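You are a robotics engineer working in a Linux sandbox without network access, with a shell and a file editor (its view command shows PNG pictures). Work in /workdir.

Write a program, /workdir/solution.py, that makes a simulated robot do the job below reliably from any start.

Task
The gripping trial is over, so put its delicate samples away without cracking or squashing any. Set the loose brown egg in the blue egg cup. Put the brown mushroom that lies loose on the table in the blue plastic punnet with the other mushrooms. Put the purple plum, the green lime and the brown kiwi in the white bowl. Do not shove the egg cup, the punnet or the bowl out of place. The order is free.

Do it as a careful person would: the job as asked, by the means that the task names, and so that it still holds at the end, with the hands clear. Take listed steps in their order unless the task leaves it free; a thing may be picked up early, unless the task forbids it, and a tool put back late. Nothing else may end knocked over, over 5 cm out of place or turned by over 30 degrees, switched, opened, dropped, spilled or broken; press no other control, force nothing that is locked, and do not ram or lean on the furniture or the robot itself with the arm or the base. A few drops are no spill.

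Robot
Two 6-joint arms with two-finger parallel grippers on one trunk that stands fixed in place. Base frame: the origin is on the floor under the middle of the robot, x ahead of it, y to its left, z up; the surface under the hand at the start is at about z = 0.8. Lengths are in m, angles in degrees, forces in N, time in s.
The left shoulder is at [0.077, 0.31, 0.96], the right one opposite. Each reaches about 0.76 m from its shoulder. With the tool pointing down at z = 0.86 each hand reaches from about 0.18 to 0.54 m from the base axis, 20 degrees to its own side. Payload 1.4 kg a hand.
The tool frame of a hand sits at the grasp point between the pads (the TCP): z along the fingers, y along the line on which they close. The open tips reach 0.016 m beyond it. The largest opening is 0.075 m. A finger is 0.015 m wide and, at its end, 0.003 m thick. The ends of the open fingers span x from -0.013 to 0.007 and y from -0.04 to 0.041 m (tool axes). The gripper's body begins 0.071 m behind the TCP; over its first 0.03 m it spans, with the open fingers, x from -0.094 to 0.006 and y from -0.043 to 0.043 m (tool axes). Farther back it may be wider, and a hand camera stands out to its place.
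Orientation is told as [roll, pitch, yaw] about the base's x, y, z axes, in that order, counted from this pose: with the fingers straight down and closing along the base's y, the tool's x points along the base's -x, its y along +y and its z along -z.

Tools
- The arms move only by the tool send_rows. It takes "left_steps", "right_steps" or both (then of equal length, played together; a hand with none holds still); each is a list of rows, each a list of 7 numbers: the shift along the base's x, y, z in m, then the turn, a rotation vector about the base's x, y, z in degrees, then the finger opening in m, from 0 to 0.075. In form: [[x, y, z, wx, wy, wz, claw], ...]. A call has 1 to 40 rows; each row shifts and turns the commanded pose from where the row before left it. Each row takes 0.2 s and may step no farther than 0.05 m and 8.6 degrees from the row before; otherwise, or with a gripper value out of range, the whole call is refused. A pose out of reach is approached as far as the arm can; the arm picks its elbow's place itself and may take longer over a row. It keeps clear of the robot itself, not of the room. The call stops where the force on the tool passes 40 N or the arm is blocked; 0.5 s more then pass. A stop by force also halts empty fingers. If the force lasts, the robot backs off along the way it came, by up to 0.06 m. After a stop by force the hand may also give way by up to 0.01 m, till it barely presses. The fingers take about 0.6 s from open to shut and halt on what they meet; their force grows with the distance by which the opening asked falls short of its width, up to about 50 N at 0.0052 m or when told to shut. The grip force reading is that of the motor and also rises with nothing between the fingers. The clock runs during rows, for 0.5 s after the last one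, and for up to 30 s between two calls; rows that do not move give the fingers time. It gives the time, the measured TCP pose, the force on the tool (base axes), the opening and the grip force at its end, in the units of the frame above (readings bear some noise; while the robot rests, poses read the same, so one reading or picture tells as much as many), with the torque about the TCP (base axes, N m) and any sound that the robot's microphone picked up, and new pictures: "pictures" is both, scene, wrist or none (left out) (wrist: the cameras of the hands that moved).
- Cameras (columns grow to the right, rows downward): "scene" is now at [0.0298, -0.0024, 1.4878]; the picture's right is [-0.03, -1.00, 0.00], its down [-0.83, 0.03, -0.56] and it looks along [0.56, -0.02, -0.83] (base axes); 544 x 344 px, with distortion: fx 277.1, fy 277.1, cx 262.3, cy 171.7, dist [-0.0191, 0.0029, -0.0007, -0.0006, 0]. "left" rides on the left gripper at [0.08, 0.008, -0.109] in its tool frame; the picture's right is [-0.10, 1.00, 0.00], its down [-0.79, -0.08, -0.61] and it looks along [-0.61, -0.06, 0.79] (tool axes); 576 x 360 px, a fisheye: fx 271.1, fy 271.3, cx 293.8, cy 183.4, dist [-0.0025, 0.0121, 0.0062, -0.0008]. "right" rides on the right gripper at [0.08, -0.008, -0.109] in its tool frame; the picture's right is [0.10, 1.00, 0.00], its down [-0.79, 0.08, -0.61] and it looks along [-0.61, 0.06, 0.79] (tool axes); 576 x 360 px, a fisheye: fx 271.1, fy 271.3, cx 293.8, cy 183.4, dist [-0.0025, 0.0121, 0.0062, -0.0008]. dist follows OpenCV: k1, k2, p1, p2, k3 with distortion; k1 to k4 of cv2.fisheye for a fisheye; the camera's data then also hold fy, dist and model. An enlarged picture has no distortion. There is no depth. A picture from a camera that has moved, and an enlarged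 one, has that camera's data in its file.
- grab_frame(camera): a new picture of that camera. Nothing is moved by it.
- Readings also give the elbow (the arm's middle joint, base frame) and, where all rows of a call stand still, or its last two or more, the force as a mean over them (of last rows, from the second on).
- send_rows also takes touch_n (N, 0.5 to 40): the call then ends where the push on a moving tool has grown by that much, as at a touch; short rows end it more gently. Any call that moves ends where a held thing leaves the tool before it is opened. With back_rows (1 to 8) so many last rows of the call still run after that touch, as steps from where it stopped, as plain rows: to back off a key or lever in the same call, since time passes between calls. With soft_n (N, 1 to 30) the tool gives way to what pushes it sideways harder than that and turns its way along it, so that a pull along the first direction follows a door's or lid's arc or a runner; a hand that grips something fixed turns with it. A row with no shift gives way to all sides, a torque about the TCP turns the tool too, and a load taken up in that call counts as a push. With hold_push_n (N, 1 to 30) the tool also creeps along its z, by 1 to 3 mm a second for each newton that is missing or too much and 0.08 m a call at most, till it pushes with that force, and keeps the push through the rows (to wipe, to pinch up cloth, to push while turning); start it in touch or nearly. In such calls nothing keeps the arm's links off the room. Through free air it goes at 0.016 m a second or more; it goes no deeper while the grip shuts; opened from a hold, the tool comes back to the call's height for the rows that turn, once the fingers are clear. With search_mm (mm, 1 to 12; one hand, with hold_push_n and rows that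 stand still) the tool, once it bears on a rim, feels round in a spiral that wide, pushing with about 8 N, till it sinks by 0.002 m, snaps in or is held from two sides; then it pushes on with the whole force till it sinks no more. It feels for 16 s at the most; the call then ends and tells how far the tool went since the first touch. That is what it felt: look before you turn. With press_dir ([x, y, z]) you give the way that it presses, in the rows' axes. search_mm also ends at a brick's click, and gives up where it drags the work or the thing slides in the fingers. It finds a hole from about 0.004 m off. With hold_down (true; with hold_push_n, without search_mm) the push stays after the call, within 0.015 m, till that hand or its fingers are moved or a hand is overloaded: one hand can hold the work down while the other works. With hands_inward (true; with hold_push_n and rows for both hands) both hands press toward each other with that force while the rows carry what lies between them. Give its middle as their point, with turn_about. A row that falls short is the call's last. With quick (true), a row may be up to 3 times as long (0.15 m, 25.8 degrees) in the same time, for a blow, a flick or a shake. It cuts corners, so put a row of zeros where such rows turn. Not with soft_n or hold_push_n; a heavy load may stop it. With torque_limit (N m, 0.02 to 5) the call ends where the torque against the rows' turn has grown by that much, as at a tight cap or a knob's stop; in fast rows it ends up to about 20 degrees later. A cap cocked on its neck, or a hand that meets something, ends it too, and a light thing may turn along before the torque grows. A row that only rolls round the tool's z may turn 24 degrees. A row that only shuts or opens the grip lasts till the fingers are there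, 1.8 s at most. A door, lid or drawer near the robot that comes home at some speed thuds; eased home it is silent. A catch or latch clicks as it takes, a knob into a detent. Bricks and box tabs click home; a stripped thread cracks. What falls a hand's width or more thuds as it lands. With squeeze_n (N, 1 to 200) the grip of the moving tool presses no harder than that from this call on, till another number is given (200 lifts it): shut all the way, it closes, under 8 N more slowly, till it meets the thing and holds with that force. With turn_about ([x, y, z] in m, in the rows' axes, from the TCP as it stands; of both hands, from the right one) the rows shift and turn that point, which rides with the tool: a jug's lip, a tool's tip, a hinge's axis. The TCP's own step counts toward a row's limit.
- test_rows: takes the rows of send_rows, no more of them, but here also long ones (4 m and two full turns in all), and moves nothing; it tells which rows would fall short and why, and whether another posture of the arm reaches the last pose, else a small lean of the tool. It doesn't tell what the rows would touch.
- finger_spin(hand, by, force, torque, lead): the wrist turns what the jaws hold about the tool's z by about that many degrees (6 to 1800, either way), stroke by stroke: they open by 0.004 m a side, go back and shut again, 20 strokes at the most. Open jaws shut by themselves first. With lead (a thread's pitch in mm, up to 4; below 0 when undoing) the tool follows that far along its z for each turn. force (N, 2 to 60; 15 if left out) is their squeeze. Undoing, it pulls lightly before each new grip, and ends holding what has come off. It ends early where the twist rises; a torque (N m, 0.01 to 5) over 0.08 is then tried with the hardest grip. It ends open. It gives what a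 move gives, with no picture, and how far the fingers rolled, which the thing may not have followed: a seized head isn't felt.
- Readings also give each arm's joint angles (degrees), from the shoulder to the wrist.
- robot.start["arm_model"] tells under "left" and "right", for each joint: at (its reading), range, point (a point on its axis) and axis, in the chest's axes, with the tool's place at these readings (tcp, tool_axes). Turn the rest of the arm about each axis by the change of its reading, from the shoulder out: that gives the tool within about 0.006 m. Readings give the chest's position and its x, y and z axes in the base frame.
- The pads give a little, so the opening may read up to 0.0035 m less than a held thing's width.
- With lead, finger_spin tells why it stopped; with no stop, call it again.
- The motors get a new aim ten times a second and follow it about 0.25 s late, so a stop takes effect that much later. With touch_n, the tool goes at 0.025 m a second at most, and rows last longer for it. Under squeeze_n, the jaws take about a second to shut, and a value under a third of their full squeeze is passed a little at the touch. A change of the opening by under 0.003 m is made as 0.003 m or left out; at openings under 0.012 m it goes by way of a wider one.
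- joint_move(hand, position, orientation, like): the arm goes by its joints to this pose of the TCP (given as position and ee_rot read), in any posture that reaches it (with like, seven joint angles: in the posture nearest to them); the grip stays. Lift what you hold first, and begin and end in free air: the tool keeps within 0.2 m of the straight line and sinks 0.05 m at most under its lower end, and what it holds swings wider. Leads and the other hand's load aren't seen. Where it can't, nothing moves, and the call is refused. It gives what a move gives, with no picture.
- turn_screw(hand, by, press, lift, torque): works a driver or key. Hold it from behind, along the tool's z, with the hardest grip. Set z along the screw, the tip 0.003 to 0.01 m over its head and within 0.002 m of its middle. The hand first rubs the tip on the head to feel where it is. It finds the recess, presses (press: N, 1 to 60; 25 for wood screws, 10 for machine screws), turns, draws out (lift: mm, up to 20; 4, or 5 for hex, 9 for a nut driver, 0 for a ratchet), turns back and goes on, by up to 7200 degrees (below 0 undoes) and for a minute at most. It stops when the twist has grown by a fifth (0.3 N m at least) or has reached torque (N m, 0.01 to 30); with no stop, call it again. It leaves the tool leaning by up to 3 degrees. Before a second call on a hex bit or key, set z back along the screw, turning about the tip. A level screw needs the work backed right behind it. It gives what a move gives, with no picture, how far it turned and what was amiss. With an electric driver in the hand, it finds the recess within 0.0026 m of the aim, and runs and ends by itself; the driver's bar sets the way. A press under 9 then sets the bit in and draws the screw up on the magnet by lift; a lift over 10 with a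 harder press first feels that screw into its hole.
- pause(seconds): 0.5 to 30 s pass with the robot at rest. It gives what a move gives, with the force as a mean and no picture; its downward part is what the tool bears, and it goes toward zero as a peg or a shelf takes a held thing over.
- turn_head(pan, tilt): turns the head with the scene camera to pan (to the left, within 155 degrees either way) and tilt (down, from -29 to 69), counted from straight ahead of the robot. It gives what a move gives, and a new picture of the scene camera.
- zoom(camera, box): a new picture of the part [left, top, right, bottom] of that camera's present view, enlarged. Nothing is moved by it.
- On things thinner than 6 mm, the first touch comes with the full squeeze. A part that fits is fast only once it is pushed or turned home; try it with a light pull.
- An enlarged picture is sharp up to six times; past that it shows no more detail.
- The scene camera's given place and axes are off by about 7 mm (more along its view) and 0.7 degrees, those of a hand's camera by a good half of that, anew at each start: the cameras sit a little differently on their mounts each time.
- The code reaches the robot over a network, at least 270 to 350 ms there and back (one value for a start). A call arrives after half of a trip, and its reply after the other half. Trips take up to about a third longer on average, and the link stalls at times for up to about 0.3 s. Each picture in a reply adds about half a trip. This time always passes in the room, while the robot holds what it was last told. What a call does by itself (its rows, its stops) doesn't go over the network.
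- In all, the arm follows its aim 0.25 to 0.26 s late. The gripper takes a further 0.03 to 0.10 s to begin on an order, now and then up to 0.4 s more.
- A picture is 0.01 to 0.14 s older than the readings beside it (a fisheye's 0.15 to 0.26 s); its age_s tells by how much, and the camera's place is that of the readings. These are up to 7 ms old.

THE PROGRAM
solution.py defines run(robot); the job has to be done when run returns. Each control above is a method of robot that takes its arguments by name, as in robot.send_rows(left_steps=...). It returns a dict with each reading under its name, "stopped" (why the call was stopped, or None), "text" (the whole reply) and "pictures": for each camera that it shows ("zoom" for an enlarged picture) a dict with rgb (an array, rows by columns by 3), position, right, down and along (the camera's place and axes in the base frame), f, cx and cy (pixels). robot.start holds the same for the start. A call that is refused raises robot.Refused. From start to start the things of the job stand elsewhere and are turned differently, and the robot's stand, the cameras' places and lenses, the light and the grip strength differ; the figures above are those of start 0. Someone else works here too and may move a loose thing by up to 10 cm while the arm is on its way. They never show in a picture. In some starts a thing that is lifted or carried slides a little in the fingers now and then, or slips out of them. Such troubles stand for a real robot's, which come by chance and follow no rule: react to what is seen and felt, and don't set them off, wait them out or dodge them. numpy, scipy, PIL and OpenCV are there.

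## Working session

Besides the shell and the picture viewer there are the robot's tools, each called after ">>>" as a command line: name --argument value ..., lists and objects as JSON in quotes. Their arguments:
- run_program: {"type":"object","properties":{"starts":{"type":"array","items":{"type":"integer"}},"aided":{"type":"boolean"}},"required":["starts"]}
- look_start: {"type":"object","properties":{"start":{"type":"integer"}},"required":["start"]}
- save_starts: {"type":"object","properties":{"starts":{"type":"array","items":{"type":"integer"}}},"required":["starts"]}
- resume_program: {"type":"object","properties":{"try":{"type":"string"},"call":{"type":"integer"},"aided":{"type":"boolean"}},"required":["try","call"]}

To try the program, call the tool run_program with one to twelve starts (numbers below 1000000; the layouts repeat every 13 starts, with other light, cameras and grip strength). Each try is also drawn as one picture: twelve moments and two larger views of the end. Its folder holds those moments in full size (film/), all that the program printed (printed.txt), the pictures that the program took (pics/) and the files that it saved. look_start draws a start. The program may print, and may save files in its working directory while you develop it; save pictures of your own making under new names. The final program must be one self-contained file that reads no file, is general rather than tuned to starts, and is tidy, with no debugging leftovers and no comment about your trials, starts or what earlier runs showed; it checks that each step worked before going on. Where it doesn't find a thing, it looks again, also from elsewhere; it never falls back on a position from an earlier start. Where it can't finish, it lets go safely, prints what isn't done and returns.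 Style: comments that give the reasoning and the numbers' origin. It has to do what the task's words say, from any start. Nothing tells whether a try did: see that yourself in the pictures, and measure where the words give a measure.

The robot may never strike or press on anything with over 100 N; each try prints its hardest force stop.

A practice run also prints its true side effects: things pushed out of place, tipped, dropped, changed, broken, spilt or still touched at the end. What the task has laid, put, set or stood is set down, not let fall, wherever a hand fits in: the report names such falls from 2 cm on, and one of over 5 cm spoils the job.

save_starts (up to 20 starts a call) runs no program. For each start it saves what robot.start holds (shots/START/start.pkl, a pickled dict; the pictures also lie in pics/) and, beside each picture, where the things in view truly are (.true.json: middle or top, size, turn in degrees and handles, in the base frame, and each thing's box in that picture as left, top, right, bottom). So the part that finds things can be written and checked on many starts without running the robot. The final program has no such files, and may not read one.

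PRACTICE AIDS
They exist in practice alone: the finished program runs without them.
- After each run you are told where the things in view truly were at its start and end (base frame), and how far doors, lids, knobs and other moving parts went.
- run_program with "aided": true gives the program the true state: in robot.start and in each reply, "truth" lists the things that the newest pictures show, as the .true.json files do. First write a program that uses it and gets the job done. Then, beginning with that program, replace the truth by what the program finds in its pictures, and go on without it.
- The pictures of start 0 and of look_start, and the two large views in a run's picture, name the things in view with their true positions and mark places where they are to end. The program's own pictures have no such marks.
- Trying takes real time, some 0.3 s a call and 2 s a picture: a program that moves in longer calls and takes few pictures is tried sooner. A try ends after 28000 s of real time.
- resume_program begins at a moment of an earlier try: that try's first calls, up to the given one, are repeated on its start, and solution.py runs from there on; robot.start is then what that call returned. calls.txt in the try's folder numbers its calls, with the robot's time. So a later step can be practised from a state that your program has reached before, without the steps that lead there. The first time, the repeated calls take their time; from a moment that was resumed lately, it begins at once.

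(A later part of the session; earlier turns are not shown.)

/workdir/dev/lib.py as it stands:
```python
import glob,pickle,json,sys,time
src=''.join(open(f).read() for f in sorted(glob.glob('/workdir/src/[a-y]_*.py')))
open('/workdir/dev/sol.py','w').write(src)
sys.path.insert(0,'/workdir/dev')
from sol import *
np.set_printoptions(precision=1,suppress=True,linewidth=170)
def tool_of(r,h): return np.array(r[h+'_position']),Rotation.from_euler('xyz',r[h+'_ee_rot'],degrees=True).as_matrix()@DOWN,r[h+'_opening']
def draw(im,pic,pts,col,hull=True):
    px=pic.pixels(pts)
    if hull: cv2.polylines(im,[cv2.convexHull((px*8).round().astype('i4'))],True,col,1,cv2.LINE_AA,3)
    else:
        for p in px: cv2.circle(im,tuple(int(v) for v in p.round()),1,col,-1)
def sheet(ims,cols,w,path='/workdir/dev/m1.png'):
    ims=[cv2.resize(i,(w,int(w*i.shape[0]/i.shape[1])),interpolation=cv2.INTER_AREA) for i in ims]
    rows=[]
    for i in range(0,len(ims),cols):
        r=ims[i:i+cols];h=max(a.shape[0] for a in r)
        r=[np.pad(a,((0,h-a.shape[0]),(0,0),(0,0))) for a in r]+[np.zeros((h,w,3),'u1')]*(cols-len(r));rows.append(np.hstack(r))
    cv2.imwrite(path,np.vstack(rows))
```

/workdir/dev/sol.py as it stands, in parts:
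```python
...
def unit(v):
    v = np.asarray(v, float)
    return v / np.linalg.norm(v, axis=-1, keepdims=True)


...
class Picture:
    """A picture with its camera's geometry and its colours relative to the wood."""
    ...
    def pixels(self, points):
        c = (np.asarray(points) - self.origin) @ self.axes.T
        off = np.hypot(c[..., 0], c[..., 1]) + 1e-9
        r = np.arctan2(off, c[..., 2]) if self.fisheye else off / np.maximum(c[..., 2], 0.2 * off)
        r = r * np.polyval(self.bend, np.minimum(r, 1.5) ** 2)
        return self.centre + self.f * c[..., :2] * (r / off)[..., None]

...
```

```bash
cd /workdir/dev; cat > mountfit.py <<'E'
from lib import *
from scipy.optimize import minimize
data=[]
for s in range(40):
    r=pickle.load(open(f'/workdir/shots/{s}/start.pkl','rb'))
    for h in('left','right'):
        tool=tool_of(r,h);data.append((Picture(r['pictures'][h]),tool,r['pictures'][h]['rgb']))
Z=[-0.035,-0.02,0,0.016]
def rim(p,o,side):
    th=p[:4];xb=p[4:8];xf=p[8];zt=p[9];gap=p[10];z=Z[:3]+[zt]
    line=[(xf,o/2+t,a) for t,a in zip(th,z)]+[(xf,o/2+gap,zt)]+[(x,o/2+gap,a) for x,a in zip(xb[::-1],z[::-1])]
    line=np.array(line)*[1,side,1]
    return np.vstack([np.linspace(a,b,n,endpoint=False) for a,b,n in zip(line,line[1:],[5,7,7,1,4,7,7,5])])
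def score(pic,tool,p,shifts):
    P,R,o=tool;tot=0
    for side in(1,-1):
        px=pic.pixels(P+(rim(p,o,side)[None]-shifts[:,None])@R.T)
        t=np.gradient(px,axis=1);n=unit(t[...,::-1]*[1,-1])*-side
        g=lambda q:ndimage.map_coordinates(pic.light,[q[...,1],q[...,0]],order=1)
        tot=tot+np.tanh((g(px+1.5*n)-g(px-1.5*n))/0.6).mean(1)/2
    return tot
def search(pic,tool,p,c=None):
    for step,n in ((0.0015,7),(0.0005,3),(0.0002,2)) if c is None else ((0.0005,2),(0.0002,2)):
        g=np.stack(np.meshgrid(*[np.arange(-n,n+1)*step]*3),-1).reshape(-1,3)+(0 if c is None else c)
        s=score(pic,tool,p,g)-0.01*((g/0.004)**2).sum(1);c=g[s.argmax()]
    return c,s.max()
p=np.array([.016,.011,.005,.003,-.052,-.037,-.018,-.006,.007,.016,0])
print(score(*data[9][:2],p,np.zeros((1,3))))
S=[None]*80
for it in range(4):
    res=[search(a,b,p,None if it<2 else c) for (a,b,_),c in zip(data,S)];S=np.array([r[0] for r in res]);sc=np.array([r[1] for r in res])
    print(it,S[0::2].mean(0)*1000,S[1::2].mean(0)*1000,S.std(0)*1000,np.percentile(sc,[0,10,50,100])*100)
    if it==3: break
    S=S-S.mean(0)
    f=lambda x:-np.mean([score(a,b,x/1000,c[None])[0] for (a,b,_),c in list(zip(data,S))[:30]])+1e-4*((x[8]-7)**2)
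    p=minimize(f,p*1000,method='Powell',options=dict(maxfev=350,xtol=.05)).x/1000;print(p*1000)
ims=[]
for i in np.argsort(sc)[[0,1,2,40,60,79]]:
    pic,(P,R,o),rgb=data[i];im=cv2.resize((255*(rgb[...,::-1]/255.)**.6).astype('u1'),None,fx=2,fy=2)
    for side in(1,-1):
        for q in pic.pixels(P+(rim(p,o,side)-S[i])@R.T): cv2.circle(im,tuple(int(v) for v in (q*2+.5).round()),1,(0,0,255),-1)
    ims.append(im[240:560,280:900])
sheet(ims,3,500)
E
time python3 mountfit.py
```

```text
[0.4]
0 [-0.5 -0.   4.2] [-0.2 -0.6  3.1] [4.1 2.3 3.6] [35.1 47.4 60.8 72.6]
[ 16.3   9.4   4.5   2.6 -39.3 -29.8 -16.9  -6.    7.   13.2   0.2]
1 [-0.1  0.   0.6] [ 0.2 -0.6 -0.9] [4.2 2.3 3.8] [41.6 59.5 72.1 85.4]
[ 16.3   9.4   4.5   2.6 -39.6 -30.  -17.3  -6.1   7.   13.3   0.2]
2 [-0.1  0.   0.7] [ 0.2 -0.6 -0.7] [4.2 2.3 3.8] [41.7 59.5 72.  85.4]
[ 16.3   9.4   4.5   2.6 -39.5 -30.  -17.3  -6.    7.   13.3   0.2]
3 [-0.1  0.   0.7] [ 0.2 -0.6 -0.8] [4.2 2.3 3.8] [41.8 59.5 72.  85.4]
real	0m17.482s
user	0m15.973s
sys	0m1.523s
```

View /workdir/dev/m1.png

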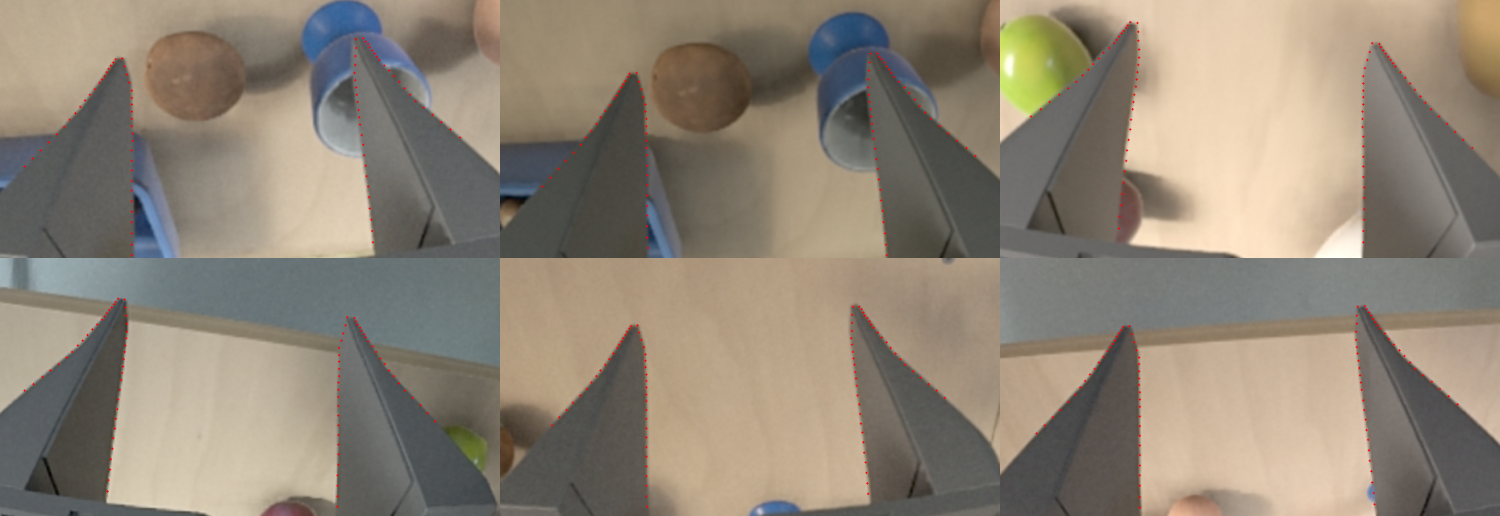

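```bash
cd /workdir; ls -la . src dev runs; cat src/a_base.py
```

```text
.:
total 44
drwxr-xr-x  8 agent agent 4096 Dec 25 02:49 .
drwxr-xr-x 22 root  root  4096 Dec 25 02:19 ..
drwxr-xr-x  2 agent agent 4096 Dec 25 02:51 dev
drwxr-xr-x  2 agent agent 4096 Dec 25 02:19 pics
drwxr-xr-x 11 agent agent 4096 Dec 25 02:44 runs
drwxr-xr-x 42 agent agent 4096 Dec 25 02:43 shots
-rw-r--r--  1 agent agent 4967 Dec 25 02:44 solution.py
drwxr-xr-x  2 agent agent 4096 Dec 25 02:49 src
drwxr-xr-x  3 agent agent 4096 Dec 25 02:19 start0

dev:
total 2080
drwxr-xr-x 2 agent agent    4096 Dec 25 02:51 .
drwxr-xr-x 8 agent agent    4096 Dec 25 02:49 ..
-rw-r--r-- 1 agent agent     321 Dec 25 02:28 cal1.py
-rw-r--r-- 1 agent agent    1448 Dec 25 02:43 col.py
-rw-r--r-- 1 agent agent    2511 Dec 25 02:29 kin.py
-rw-r--r-- 1 agent agent    1078 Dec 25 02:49 lib.py
-rw-r--r-- 1 agent agent     753 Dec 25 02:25 ls.py
-rw-r--r-- 1 agent agent  774137 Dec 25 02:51 m1.png
-rw-r--r-- 1 agent agent 1283591 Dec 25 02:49 m2.png
-rw-r--r-- 1 agent agent     440 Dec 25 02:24 mont.py
-rw-r--r-- 1 agent agent    2317 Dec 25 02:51 mountfit.py
-rw-r--r-- 1 agent agent    2072 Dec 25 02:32 plan0.py
-rw-r--r-- 1 agent agent    3563 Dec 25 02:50 pnp.py
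-rw-r--r-- 1 agent agent   19289 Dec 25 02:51 sol.py
-rw-r--r-- 1 agent agent     665 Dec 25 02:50 t.py

runs:
total 44
drwxr-xr-x 11 agent agent 4096 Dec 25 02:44 .
drwxr-xr-x  8 agent agent 4096 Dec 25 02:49 ..
drwxr-xr-x  4 agent agent 4096 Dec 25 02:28 002_start0
drwxr-xr-x  4 agent agent 4096 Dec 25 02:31 003_start0
drwxr-xr-x  4 agent agent 4096 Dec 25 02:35 004_start0
drwxr-xr-x  4 agent agent 4096 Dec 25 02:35 004_start11
drwxr-xr-x  4 agent agent 4096 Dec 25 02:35 004_start6
drwxr-xr-x  4 agent agent 4096 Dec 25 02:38 005_start0
drwxr-xr-x  4 agent agent 4096 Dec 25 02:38 005_start11
drwxr-xr-x  4 agent agent 4096 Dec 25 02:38 005_start6
drwxr-xr-x  4 agent agent 4096 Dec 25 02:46 007_start11

src:
total 28
drwxr-xr-x 2 agent agent  4096 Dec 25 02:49 .
drwxr-xr-x 8 agent agent  4096 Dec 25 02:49 ..
-rw-r--r-- 1 agent agent  7469 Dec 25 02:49 a_base.py
-rw-r--r-- 1 agent agent 11820 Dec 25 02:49 b_see.py
"""Put the egg in its cup, the loose mushroom in the punnet and the three fruits in the bowl.

The scene camera finds everything by colour, and known shapes are fitted to the outlines.  Grasps and
set-down poses are chosen on a height map of the table.  The hand camera measures each thing and each
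vessel again from close by, because the scene camera is only good to about a centimetre and things may
be moved.  The arms cannot feel forces as small as those that shove a bowl, so all is done by sight.
"""
from dataclasses import dataclass, field, replace

import cv2
import numpy as np
from scipy import ndimage
from scipy.optimize import least_squares, linear_sum_assignment
from scipy.spatial.transform import Rotation

TABLE = 0.8                       # height of the table top, from the task
UP = np.array([0.0, 0.0, 1.0])
DOWN = np.diag([-1.0, 1.0, -1.0])  # the tool's axes (columns) at roll = pitch = yaw = 0
OPEN = 0.075                      # the largest opening

EGG, MUSHROOM, PLUM, LIME, KIWI = "egg", "mushroom", "plum", "lime", "kiwi"
CUP, PUNNET, BOWL = "egg cup", "punnet", "bowl"
FILLING = "mushroom in the punnet"
HOME = {KIWI: BOWL, LIME: BOWL, PLUM: BOWL, MUSHROOM: PUNNET, EGG: CUP}


def unit(v):
    v = np.asarray(v, float)
    return v / np.linalg.norm(v, axis=-1, keepdims=True)


def turn(vector):
    """Rotation matrix of a rotation vector in radians."""
    return cv2.Rodrigues(np.asarray(vector, float))[0]


def angle_between(a, b):
    """Degrees between two rotation matrices."""
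    return np.degrees(Rotation.from_matrix(a @ b.T).magnitude())


# ---------------------------------------------------------------------------------------------------
# Shapes: clouds of surface points.  All sizes (m) are measured on the things themselves.
# ---------------------------------------------------------------------------------------------------

def ovoid(radii, step, power=2.0, taper=0.0):
    """A rounded body about its middle; power > 2 makes it barrel-like, taper thins its +x end."""
    count = int(4 * np.pi * np.mean(radii) ** 2 / step ** 2)
    x = np.linspace(-1, 1, count)
    around = np.arange(count) * np.pi * (3 - np.sqrt(5))
    ring = np.sqrt(1 - x ** 2)
    p = np.stack([x, ring * np.cos(around), ring * np.sin(around)], 1)
    p /= ((np.abs(x) ** power + ring ** power) ** (1 / power))[:, None]
    p[:, 1:] *= 1 - taper * p[:, :1]
    return p * radii


def resample(line, step):
    """Points about `step` apart along a polyline, its corners included."""
    line = np.asarray(line, float)
    parts = [np.linspace(a, b, max(1, int(np.ceil(np.linalg.norm(b - a) / step))), endpoint=False)
             for a, b in zip(line, line[1:])]
    return np.vstack(parts + [line[-1:]])


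def lathe(profile, step, core=(0.0, 0.0)):
    """A profile of (radius, height) swept round a point, or round a rectangle of half sides `core`."""
    rings = []
    for radius, height in resample(profile, step):
        around = np.linspace(0, 2 * np.pi, 4 * int(2 + 1.6 * radius / step) + 1) + 1e-6
        way = np.stack([np.cos(around), np.sin(around)], 1)
        ring = resample(radius * way + np.sign(way) * core, step)
        rings.append(np.column_stack([ring, np.full(len(ring), height)]))
    return np.vstack(rings)


def mushroom_shape(step):
    stem = lathe([(0.0, -0.026), (0.009, -0.026), (0.009, -0.010)], step)
    return np.vstack([ovoid(RADII[MUSHROOM], step), stem])


# Half sizes along a thing's own x (its long axis), y and z.  A mushroom's origin is its cap's middle.
RADII = {EGG: (0.0285, 0.0215, 0.0215), MUSHROOM: (0.0243, 0.0243, 0.0125), PLUM: (0.0235, 0.0220, 0.0270),
         LIME: (0.0290, 0.0245, 0.0235), KIWI: (0.0325, 0.0260, 0.0235), FILLING: (0.021, 0.021, 0.019)}
# Height of a thing's origin over the table when it rests there; a vessel's origin is under its foot.
REST = {EGG: 0.0200, MUSHROOM: 0.0260, PLUM: 0.0270, LIME: 0.0235, KIWI: 0.0235, FILLING: 0.021,
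        CUP: 0.0, PUNNET: 0.0, BOWL: 0.0}
PUNNET_CORE = (0.050, 0.075)
# Vessels as (radius, height), up the outside to the rim and down the inside.
PROFILE = {
    CUP: [(0.0205, 0.0), (0.021, 0.003), (0.0105, 0.016), (0.0105, 0.025), (0.018, 0.029), (0.0228, 0.036),
          (0.025, 0.061), (0.0238, 0.062), (0.0225, 0.061), (0.020, 0.040), (0.010, 0.034), (0.0, 0.034)],
    BOWL: [(0.033, 0.0), (0.033, 0.006), (0.047, 0.014), (0.060, 0.029), (0.070, 0.049), (0.0748, 0.066),
           (0.073, 0.068), (0.071, 0.066), (0.066, 0.049), (0.056, 0.031), (0.044, 0.018), (0.030, 0.011),
           (0.0, 0.011)],
    PUNNET: [(0.005, 0.0), (0.011, 0.046), (0.015, 0.046), (0.015, 0.050), (0.009, 0.050), (0.003, 0.003)],
}
SHAPES = {
    EGG: lambda step: ovoid(RADII[EGG], step, taper=0.11),
    MUSHROOM: mushroom_shape,
    PLUM: lambda step: ovoid(RADII[PLUM], step),
    LIME: lambda step: ovoid(RADII[LIME], step),
    KIWI: lambda step: ovoid(RADII[KIWI], step, power=2.4),
    FILLING: lambda step: ovoid(RADII[FILLING], step),
    CUP: lambda step: lathe(PROFILE[CUP], step),
    BOWL: lambda step: lathe(PROFILE[BOWL], step),
    PUNNET: lambda step: lathe(PROFILE[PUNNET], step, PUNNET_CORE),
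}
DENSE = {name: shape(0.002) for name, shape in SHAPES.items()}    # for the height map
SPARSE = {name: shape(0.005) for name, shape in SHAPES.items()}   # for outlines and set-down heights
# What shows in a thing's own colour: not the mushroom's white stem.
COLOURED = {**SPARSE, MUSHROOM: ovoid(RADII[MUSHROOM], 0.004), EGG: SHAPES[EGG](0.004),
            BOWL: SHAPES[BOWL](0.009), PUNNET: SHAPES[PUNNET](0.011)}


@dataclass
class Thing:
    name: str
    position: np.ndarray
    axes: np.ndarray = field(default_factory=lambda: np.eye(3))
    outlines: tuple = ()   # the latest sightings of it at this place, newest first

    def points(self, clouds):
        return self.position + clouds[self.name] @ self.axes.T

    def moved(self, position, axes):
        """The thing as seen from a frame in which its present frame has this pose."""
        return Thing(self.name, position + axes @ self.position, axes @ self.axes)


# A finger is a wedge.  Rows: z in the tool frame, x of its back edge, its thickness outwards.
FINGER = np.array([(0.016, -0.006, 0.003), (0.0, -0.018, 0.008), (-0.020, -0.037, 0.016),
                   (-0.035, -0.052, 0.024), (-0.050, -0.075, 0.035), (-0.064, -0.098, 0.035)])
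FINGER_FRONT = 0.007   # x of the straight edge, on the camera's side


def finger_edges(opening, side, step):
    """A finger's four long edges: front inner, front outer, back inner, back outer."""
    z, back, thick = resample(FINGER, step).T
    front, inner = np.full_like(z, FINGER_FRONT), np.full_like(z, opening / 2)
    return [np.stack([x, side * y, z], 1) for x in (front, back) for y in (inner, inner + thick)]


def hand_shape(opening):
    """Surface points of the hand in the tool frame: fingers, camera on its stalk, body and wrist."""
    parts = []
    for side in (1, -1):
        edges = finger_edges(opening, side, 0.008)
        parts += edges + [(edges[1] + edges[3]) / 2]
    for middle, radii, step in (((0.087, 0, -0.118), (0.019, 0.026, 0.019), 0.014),
                                ((-0.044, 0, -0.080), (0.058, 0.050, 0.016), 0.028),
                                ((-0.044, 0, -0.180), (0.060, 0.060, 0.060), 0.040)):
        parts.append(middle + ovoid(radii, step))
    parts.append(resample([(-0.01, 0, -0.118), (0.07, 0, -0.118)], 0.012))
    return np.vstack(parts)
```

```bash
cd /workdir; cat src/b_see.py; cat dev/lib.py dev/kin.py
```

```text
# ---------------------------------------------------------------------------------------------------
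# Seeing
# ---------------------------------------------------------------------------------------------------

# Colours are told as logarithms (brightness, red/green, green/blue) less those of the table's wood.
# That takes out the light and the camera's cast, and leaves a shadow with nearly the wood's own hue.
WOOD = np.array([4.5, 0.20, 0.28])   # a first guess, which each picture improves
TINT = {EGG: (0.20, 0.16, 0.03), MUSHROOM: (-0.45, 0.18, 0.09), KIWI: (-0.55, 0.13, 0.38),
        LIME: (-0.30, -0.28, 0.80), PLUM: (-0.55, 0.42, -0.39)}
TINT_SPREAD = {EGG: (0.22, 0.05, 0.05), MUSHROOM: (0.25, 0.05, 0.06), KIWI: (0.40, 0.05, 0.10),
               LIME: (0.45, 0.12, 0.30), PLUM: (0.40, 0.14, 0.12)}


@dataclass
class Outline:
    """Rays that graze a thing.  `tcp` is the tool's place if the camera rides on a hand."""
    origin: np.ndarray
    rays: np.ndarray
    tcp: np.ndarray | None


def disc(radius):
    size = 2 * max(1, round(radius)) + 1
    return cv2.getStructuringElement(cv2.MORPH_ELLIPSE, (size, size))


def grown(mask, radius):
    return cv2.distanceTransform((~mask).astype(np.uint8), cv2.DIST_L2, 5) <= radius


def depth_inside(mask):
    return cv2.distanceTransform(np.pad(mask, 1).astype(np.uint8), cv2.DIST_L2, 5)[1:-1, 1:-1]


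def patches(mask):
    """The connected parts of a mask, largest first."""
    labels, count = ndimage.label(mask)
    sizes = np.bincount(labels.ravel())[1:]
    return [labels == i + 1 for i in np.argsort(-sizes)[:8] if sizes[i] >= 12] if count else []


class Picture:
    """A picture with its camera's geometry and its colours relative to the wood."""

    def __init__(self, data, wood=WOOD, shift=0.0, tool=None):
        self.origin = np.array(data["position"]) + shift
        self.axes = np.array([data["right"], data["down"], data["along"]])
        self.f, self.centre = data["f"], np.array([data["cx"], data["cy"]])
        self.fisheye = data.get("model") == "fisheye"
        dist = list(data.get("dist", [0, 0]))
        # Radial distortion as a polynomial; the tangential part stays under half a pixel.
        self.bend = (dist[:4] if self.fisheye else dist[:2])[::-1] + [1.0]
        self.size = data["rgb"].shape[:2]
        self.tcp = None if tool is None else tool[0]
        # Blurring tames the grain; adding 6 keeps the grain of black parts from looking like colour.
        logs = np.log(cv2.GaussianBlur(data["rgb"].astype(np.float32), (0, 0), 0.6 + self.f / 1500) + 6)
        colour = np.dstack([logs.mean(2), logs[..., 0] - logs[..., 1], logs[..., 1] - logs[..., 2]])
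        self.wood = self.wood_colour(colour, wood)
        self.light, self.red, self.yellow = np.moveaxis(colour - self.wood, 2, 0)
        self.hand = np.zeros(self.size, bool) if tool is None else self.hand_mask(*tool)

    def pixels(self, points):
        c = (np.asarray(points) - self.origin) @ self.axes.T
        off = np.hypot(c[..., 0], c[..., 1]) + 1e-9
        r = np.arctan2(off, c[..., 2]) if self.fisheye else off / np.maximum(c[..., 2], 0.2 * off)
        r = r * np.polyval(self.bend, np.minimum(r, 1.5) ** 2)
        return self.centre + self.f * c[..., :2] * (r / off)[..., None]

    def rays(self, pixels):
        p = (np.asarray(pixels, float) - self.centre) / self.f
        bent = np.linalg.norm(p, axis=-1, keepdims=True) + 1e-9
        r = bent
        for _ in range(5):
            r = bent / np.polyval(self.bend, r ** 2)
        theta = r if self.fisheye else np.arctan(r)
        return np.concatenate([p / bent * np.sin(theta), np.cos(theta)], -1) @ self.axes

    def on_level(self, pixels, height):
        """Where the pixels' rays meet a level plane (far away for rays that do not descend)."""
        rays = self.rays(pixels)
        return self.origin + rays * (height - self.origin[2]) / np.minimum(rays[..., 2:], -0.02)

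    def scale(self, point):
        """Pixels per metre at a point."""
        way = np.asarray(point) - self.origin
        return self.f / (np.linalg.norm(way) if self.fisheye else max(way @ self.axes[2], 0.03))

    def wood_colour(self, colour, guess):
        """The commonest hue near the guess among the pixels that look at the table in front of the robot."""
        v, u = np.mgrid[0:self.size[0]:4, 0:self.size[1]:4]
        spot = self.on_level(np.stack([u, v], -1), TABLE)
        sample = colour[v, u][(spot[..., 0] > 0.25) & (spot[..., 0] < 0.8) & (np.abs(spot[..., 1]) < 0.6)]
        wood = guess
        for window in (0.12, 0.08, 0.05):
            near = sample[(np.abs(sample[:, 1:] - wood[1:]) < window).all(1)]
            if len(near) < 0.04 * u.size:
                return guess
            wood = np.median(near[near[:, 0] >= np.percentile(near[:, 0], 30)], 0)
        return wood

    def cover(self, points):
        """Mask of the convex body with these surface points."""
        mask = np.zeros(self.size, np.uint8)
        corners = cv2.convexHull(np.clip(self.pixels(points), -3000, 3000).round().astype(np.int32))
        return cv2.fillConvexPoly(mask, corners, 1).astype(bool)

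    def hand_mask(self, position, axes, opening):
        parts = [np.vstack(finger_edges(opening, side, 0.005))[:, :] for side in (1, -1)]
        parts.append(np.array([(x, y, -0.062) for x in (FINGER_FRONT, -0.098) for y in np.linspace(-0.07, 0.07, 9)]))
        return np.any([self.cover(position + part @ axes.T) for part in parts], 0)

    def blue(self):
        # Blue plastic lies near (-0.75, -0.75); the bluest wall or floor stays above a sum of -0.75.
        return (self.red + self.yellow < -0.8) & (self.yellow < -0.4) & ~self.hand

    def white(self):
        # The bowl lies near (-0.15, -0.17) and is bright; shadows that come near that hue are dark.
        return (self.red < -0.06) & (self.yellow < -0.06) & (self.light > -0.15) & ~self.blue() & ~self.hand

    def produce(self):
        # Egg, mushroom, kiwi and plum are redder than wood by 0.13 or more: the edge is at half that.
        # The lime is greener than the yellow mat behind the things, and less bright.
        green = (self.yellow - 2 * self.red - 0.5 * np.maximum(self.light, 0) > 0.55) & (self.yellow > 0.05)
        brown = self.red + 0.12 * np.abs(self.yellow) * (self.red > 0.02) > 0.08
        return (brown | green) & ~self.hand

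    def lumps(self, mask, height, least=0.011):
        """Split a mask into round lumps, also where they touch: a list of (mask, middle, radius in m).

        Each lump grows from the deepest point that is left; its middle is placed on the given level.
        """
        mask = cv2.morphologyEx(mask.astype(np.uint8), cv2.MORPH_OPEN, disc(1))
        mask = ndimage.binary_fill_holes(cv2.morphologyEx(mask, cv2.MORPH_CLOSE, disc(self.f / 300)))
        labels, _ = ndimage.label(mask)
        left = depth_inside(mask)
        v, u = np.indices(self.size)
        seeds = []
        for _ in range(25):
            row, column = np.unravel_index(left.argmax(), self.size)
            radius = float(left[row, column])
            if radius < 3:
                break
            label, apart = labels[row, column], np.hypot(u - column, v - row)
            left[(apart < 1.2 * radius + 0.6 * left) & (labels == label)] = 0
            middle = self.on_level((column, row), height)
            if radius / self.scale(middle) >= least:
                seeds.append((label, apart - radius, middle, radius))
        if not seeds:
            return []
        gaps = np.array([np.where((labels == label) & (gap < 0.8 * radius), gap, np.inf)
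                         for label, gap, _, radius in seeds])
        return [(np.isfinite(gap) & (gap == gaps.min(0)), middle, radius / self.scale(middle))
                for gap, (_, _, middle, radius) in zip(gaps, seeds)]

    def tint_misfit(self, mask, name):
        """How unlike the named thing's colour a lump is, in squared standard deviations."""
        tint = np.array([np.median(channel[mask]) for channel in (self.light, self.red, self.yellow)])
        return float((((tint - TINT[name]) / TINT_SPREAD[name]) ** 2).sum())

    def outline(self, mask, hidden=False):
        """The mask's true edge: not where the hand, the frame or something hidden cuts it, nor its dents."""
        contours, _ = cv2.findContours(mask.astype(np.uint8), cv2.RETR_EXTERNAL, cv2.CHAIN_APPROX_NONE)
        if not contours:
            return None
        edge = np.vstack(contours)[:, 0]
        rays = self.rays(edge)
        convex = beyond_hull(rays, rays) > -2.0 / self.f
        cut = grown(np.pad((self.hand | hidden)[1:-1, 1:-1], 1, constant_values=True), 2 + self.f / 110)
        rays = rays[convex & ~cut[edge[:, 1], edge[:, 0]]]
        if len(rays) < 12:
            return None
        return Outline(self.origin, rays[np.linspace(0, len(rays) - 1, 60).astype(int)], self.tcp)


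def beyond_hull(rays, body):
    """Angle by which each ray passes outside (+) or inside (-) the cone round the directions `body`."""
    middle = unit(body.mean(0))
    across = unit(np.cross(middle, np.eye(3)[np.abs(middle).argmin()]))
    flat = body @ np.stack([across, np.cross(middle, across)], 1) / np.maximum(body @ middle, 1e-3)[:, None]
    corners = body[cv2.convexHull(flat.astype(np.float32), returnPoints=False)[:, 0]]
    sides = np.cross(np.roll(corners, -1, 0), corners)
    return (rays @ sides.T / (np.linalg.norm(sides, axis=1) + 1e-15)).max(1)


def fit(guess, outlines, position_spread, turn_spread):
    """Move and turn a thing until its shape fills the newest outline; older ones only tell how it is turned.

    The spreads say how far the guess may be off along and about the base's axes (m, radians).
    Returns the thing and the median miss of the newest outline (m).
    """
    cloud = COLOURED[guess.name]
    newest = outlines[0]
    # Further unknowns: the edge may be found a little outside or inside; a hand is turned by some degrees
    # against its readings, about the TCP; and an older view may be offset.
    swell = 0.0007 if guess.name in (KIWI, LIME, PLUM, MUSHROOM) else 0.0003
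    spreads = np.concatenate([position_spread, turn_spread, [swell], [0.0 if newest.tcp is None else 0.05] * 3,
                              [0.015] * (3 * len(outlines) - 3)])
    free = spreads > 0

    def unpack(x):
        full = np.zeros(len(spreads))
        full[free] = x * spreads[free]
        return full

    def misses(x):
        full = unpack(x)
        middle = guess.position + full[:3]
        points = middle + cloud @ (turn(full[3:6]) @ guess.axes).T
        found = []
        for i, outline in enumerate(outlines):
            origin, rays = outline.origin, outline.rays
            if i > 0:
                origin = origin + full[7 + 3 * i:10 + 3 * i]
            elif outline.tcp is not None:
                error = turn(full[7:10])
                origin, rays = outline.tcp + error @ (origin - outline.tcp), rays @ error.T
            found.append(beyond_hull(rays, points - origin) * np.linalg.norm(middle - origin) - full[6])
        return np.concatenate(found)

    def residuals(x, tolerance):
        # Cauchy's loss lets stray parts of an edge go; neighbouring rays share errors, hence the 0.6.
        miss = misses(x) / tolerance
        return np.concatenate([0.6 * np.sign(miss) * np.sqrt(np.log1p(miss ** 2)) * (tolerance / 0.0008) ** 0.5, x])

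    x = np.zeros(free.sum())
    for tolerance in (0.005, 0.0008):
        result = least_squares(residuals, x, args=(tolerance,), max_nfev=25, ftol=1e-3, xtol=1e-3)
        x = result.x
    full = unpack(x)
    thing = Thing(guess.name, guess.position + full[:3], turn(full[3:6]) @ guess.axes, tuple(outlines))
    return thing, float(np.median(np.abs(misses(x)[:len(newest.rays)]))), result.cost

import glob,pickle,json,sys,time
src=''.join(open(f).read() for f in sorted(glob.glob('/workdir/src/[a-y]_*.py')))
open('/workdir/dev/sol.py','w').write(src)
sys.path.insert(0,'/workdir/dev')
from sol import *
np.set_printoptions(precision=1,suppress=True,linewidth=170)
def tool_of(r,h): return np.array(r[h+'_position']),Rotation.from_euler('xyz',r[h+'_ee_rot'],degrees=True).as_matrix()@DOWN,r[h+'_opening']
def draw(im,pic,pts,col,hull=True):
    px=pic.pixels(pts)
    if hull: cv2.polylines(im,[cv2.convexHull((px*8).round().astype('i4'))],True,col,1,cv2.LINE_AA,3)
    else:
        for p in px: cv2.circle(im,tuple(int(v) for v in p.round()),1,col,-1)
def sheet(ims,cols,w,path='/workdir/dev/m1.png'):
    ims=[cv2.resize(i,(w,int(w*i.shape[0]/i.shape[1])),interpolation=cv2.INTER_AREA) for i in ims]
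    rows=[]
    for i in range(0,len(ims),cols):
        r=ims[i:i+cols];h=max(a.shape[0] for a in r)
        r=[np.pad(a,((0,h-a.shape[0]),(0,0),(0,0))) for a in r]+[np.zeros((h,w,3),'u1')]*(cols-len(r));rows.append(np.hstack(r))
    cv2.imwrite(path,np.vstack(rows))
import numpy as np
from scipy.spatial.transform import Rotation as Rot
DOWN=np.diag([-1.,1,-1]); UP=np.array([0,0,1.])
def tool_axes(e): return Rot.from_euler('xyz',e,degrees=True).as_matrix()@DOWN
def unit(v):
    v=np.asarray(v,float); return v/np.linalg.norm(v,axis=-1,keepdims=True)
class Arm:
    def __init__(self,model,chest):
        p=np.array(model['point'])+chest; ax=np.array(model['axis']); R=np.array(model['tool_axes']).T
        self.base=np.array([p[0,0],p[0,1],p[1,2]])
        self.reach0=np.linalg.norm(p[1,:2]-p[0,:2])
        self.upper=np.linalg.norm(p[3]-p[1]); self.fore=np.linalg.norm(p[4]-p[3])
        wrist=p[6]+ax[6]*np.dot(p[5]-p[6],ax[6])
        self.neck=np.linalg.norm(wrist-p[4])
        self.tcp=R.T@(np.array(model['tcp'])+chest-wrist)
        bend=np.degrees(np.arccos(np.dot(unit(p[3]-p[1]),unit(p[4]-p[3]))))
        self.kink=model['at'][3]-bend
        r=np.array(model['range'],float)
        self.lo=np.array([-140,r[1,0],self.kink+10,r[4,0],r[5,0]-90,r[6,0]]); self.hi=np.array([140,r[1,1],r[3,1],r[4,1],r[5,1]-90,r[6,1]])
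    def joints(self,P,R):
        w=P-R@self.tcp-self.base
        az=np.arctan2(w[...,1],w[...,0]); o=np.zeros_like(az)
        u=np.stack([np.cos(az),np.sin(az),o],-1); n=np.cross(UP,u)
        z=R[...,2]; x=R[...,0]
        side=np.arcsin(np.clip((z*n).sum(-1),-1,1))
        t=np.arctan2((z*u).sum(-1),z[...,2])%(2*np.pi)
        kr=np.hypot(w[...,0],w[...,1])-self.reach0-self.neck*np.sin(t); kz=w[...,2]-self.neck*np.cos(t)
        c=(kr**2+kz**2-self.upper**2-self.fore**2)/(2*self.upper*self.fore)
        b=np.arccos(np.clip(c,-1,1))
        a=np.arctan2(kr,kz)-np.arctan2(self.fore*np.sin(b),self.upper+self.fore*np.cos(b))
        x0=np.cos(t)[...,None]*u-np.sin(t)[...,None]*UP
        roll=np.arctan2((x*np.cross(z,x0)).sum(-1),(x*x0).sum(-1))
        k=np.radians(self.kink)
        return np.degrees(np.stack([az,a,b+k,t-a-b-k,side,roll],-1))
    def margin(self,P,R):
        q=self.joints(P,R); return np.minimum(q-self.lo,self.hi-q).min(-1)
    def pose(self,q):
        az,a,b,c,side,roll=np.radians(q); k=np.radians(self.kink)
        u=np.array([np.cos(az),np.sin(az),0]); n=np.cross(UP,u)
        d=lambda t: np.sin(t)*u+np.cos(t)*UP
        t=a+b+c
        w=self.base+self.reach0*u+self.upper*d(a)+self.fore*d(a+b-k)+self.neck*d(t)
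        z=np.cos(side)*d(t)+np.sin(side)*n; x0=d(t+np.pi/2)
        x=np.cos(roll)*x0+np.sin(roll)*np.cross(z,x0)
        R=np.stack([x,np.cross(z,x),z],1)
        return w+R@self.tcp,R
```

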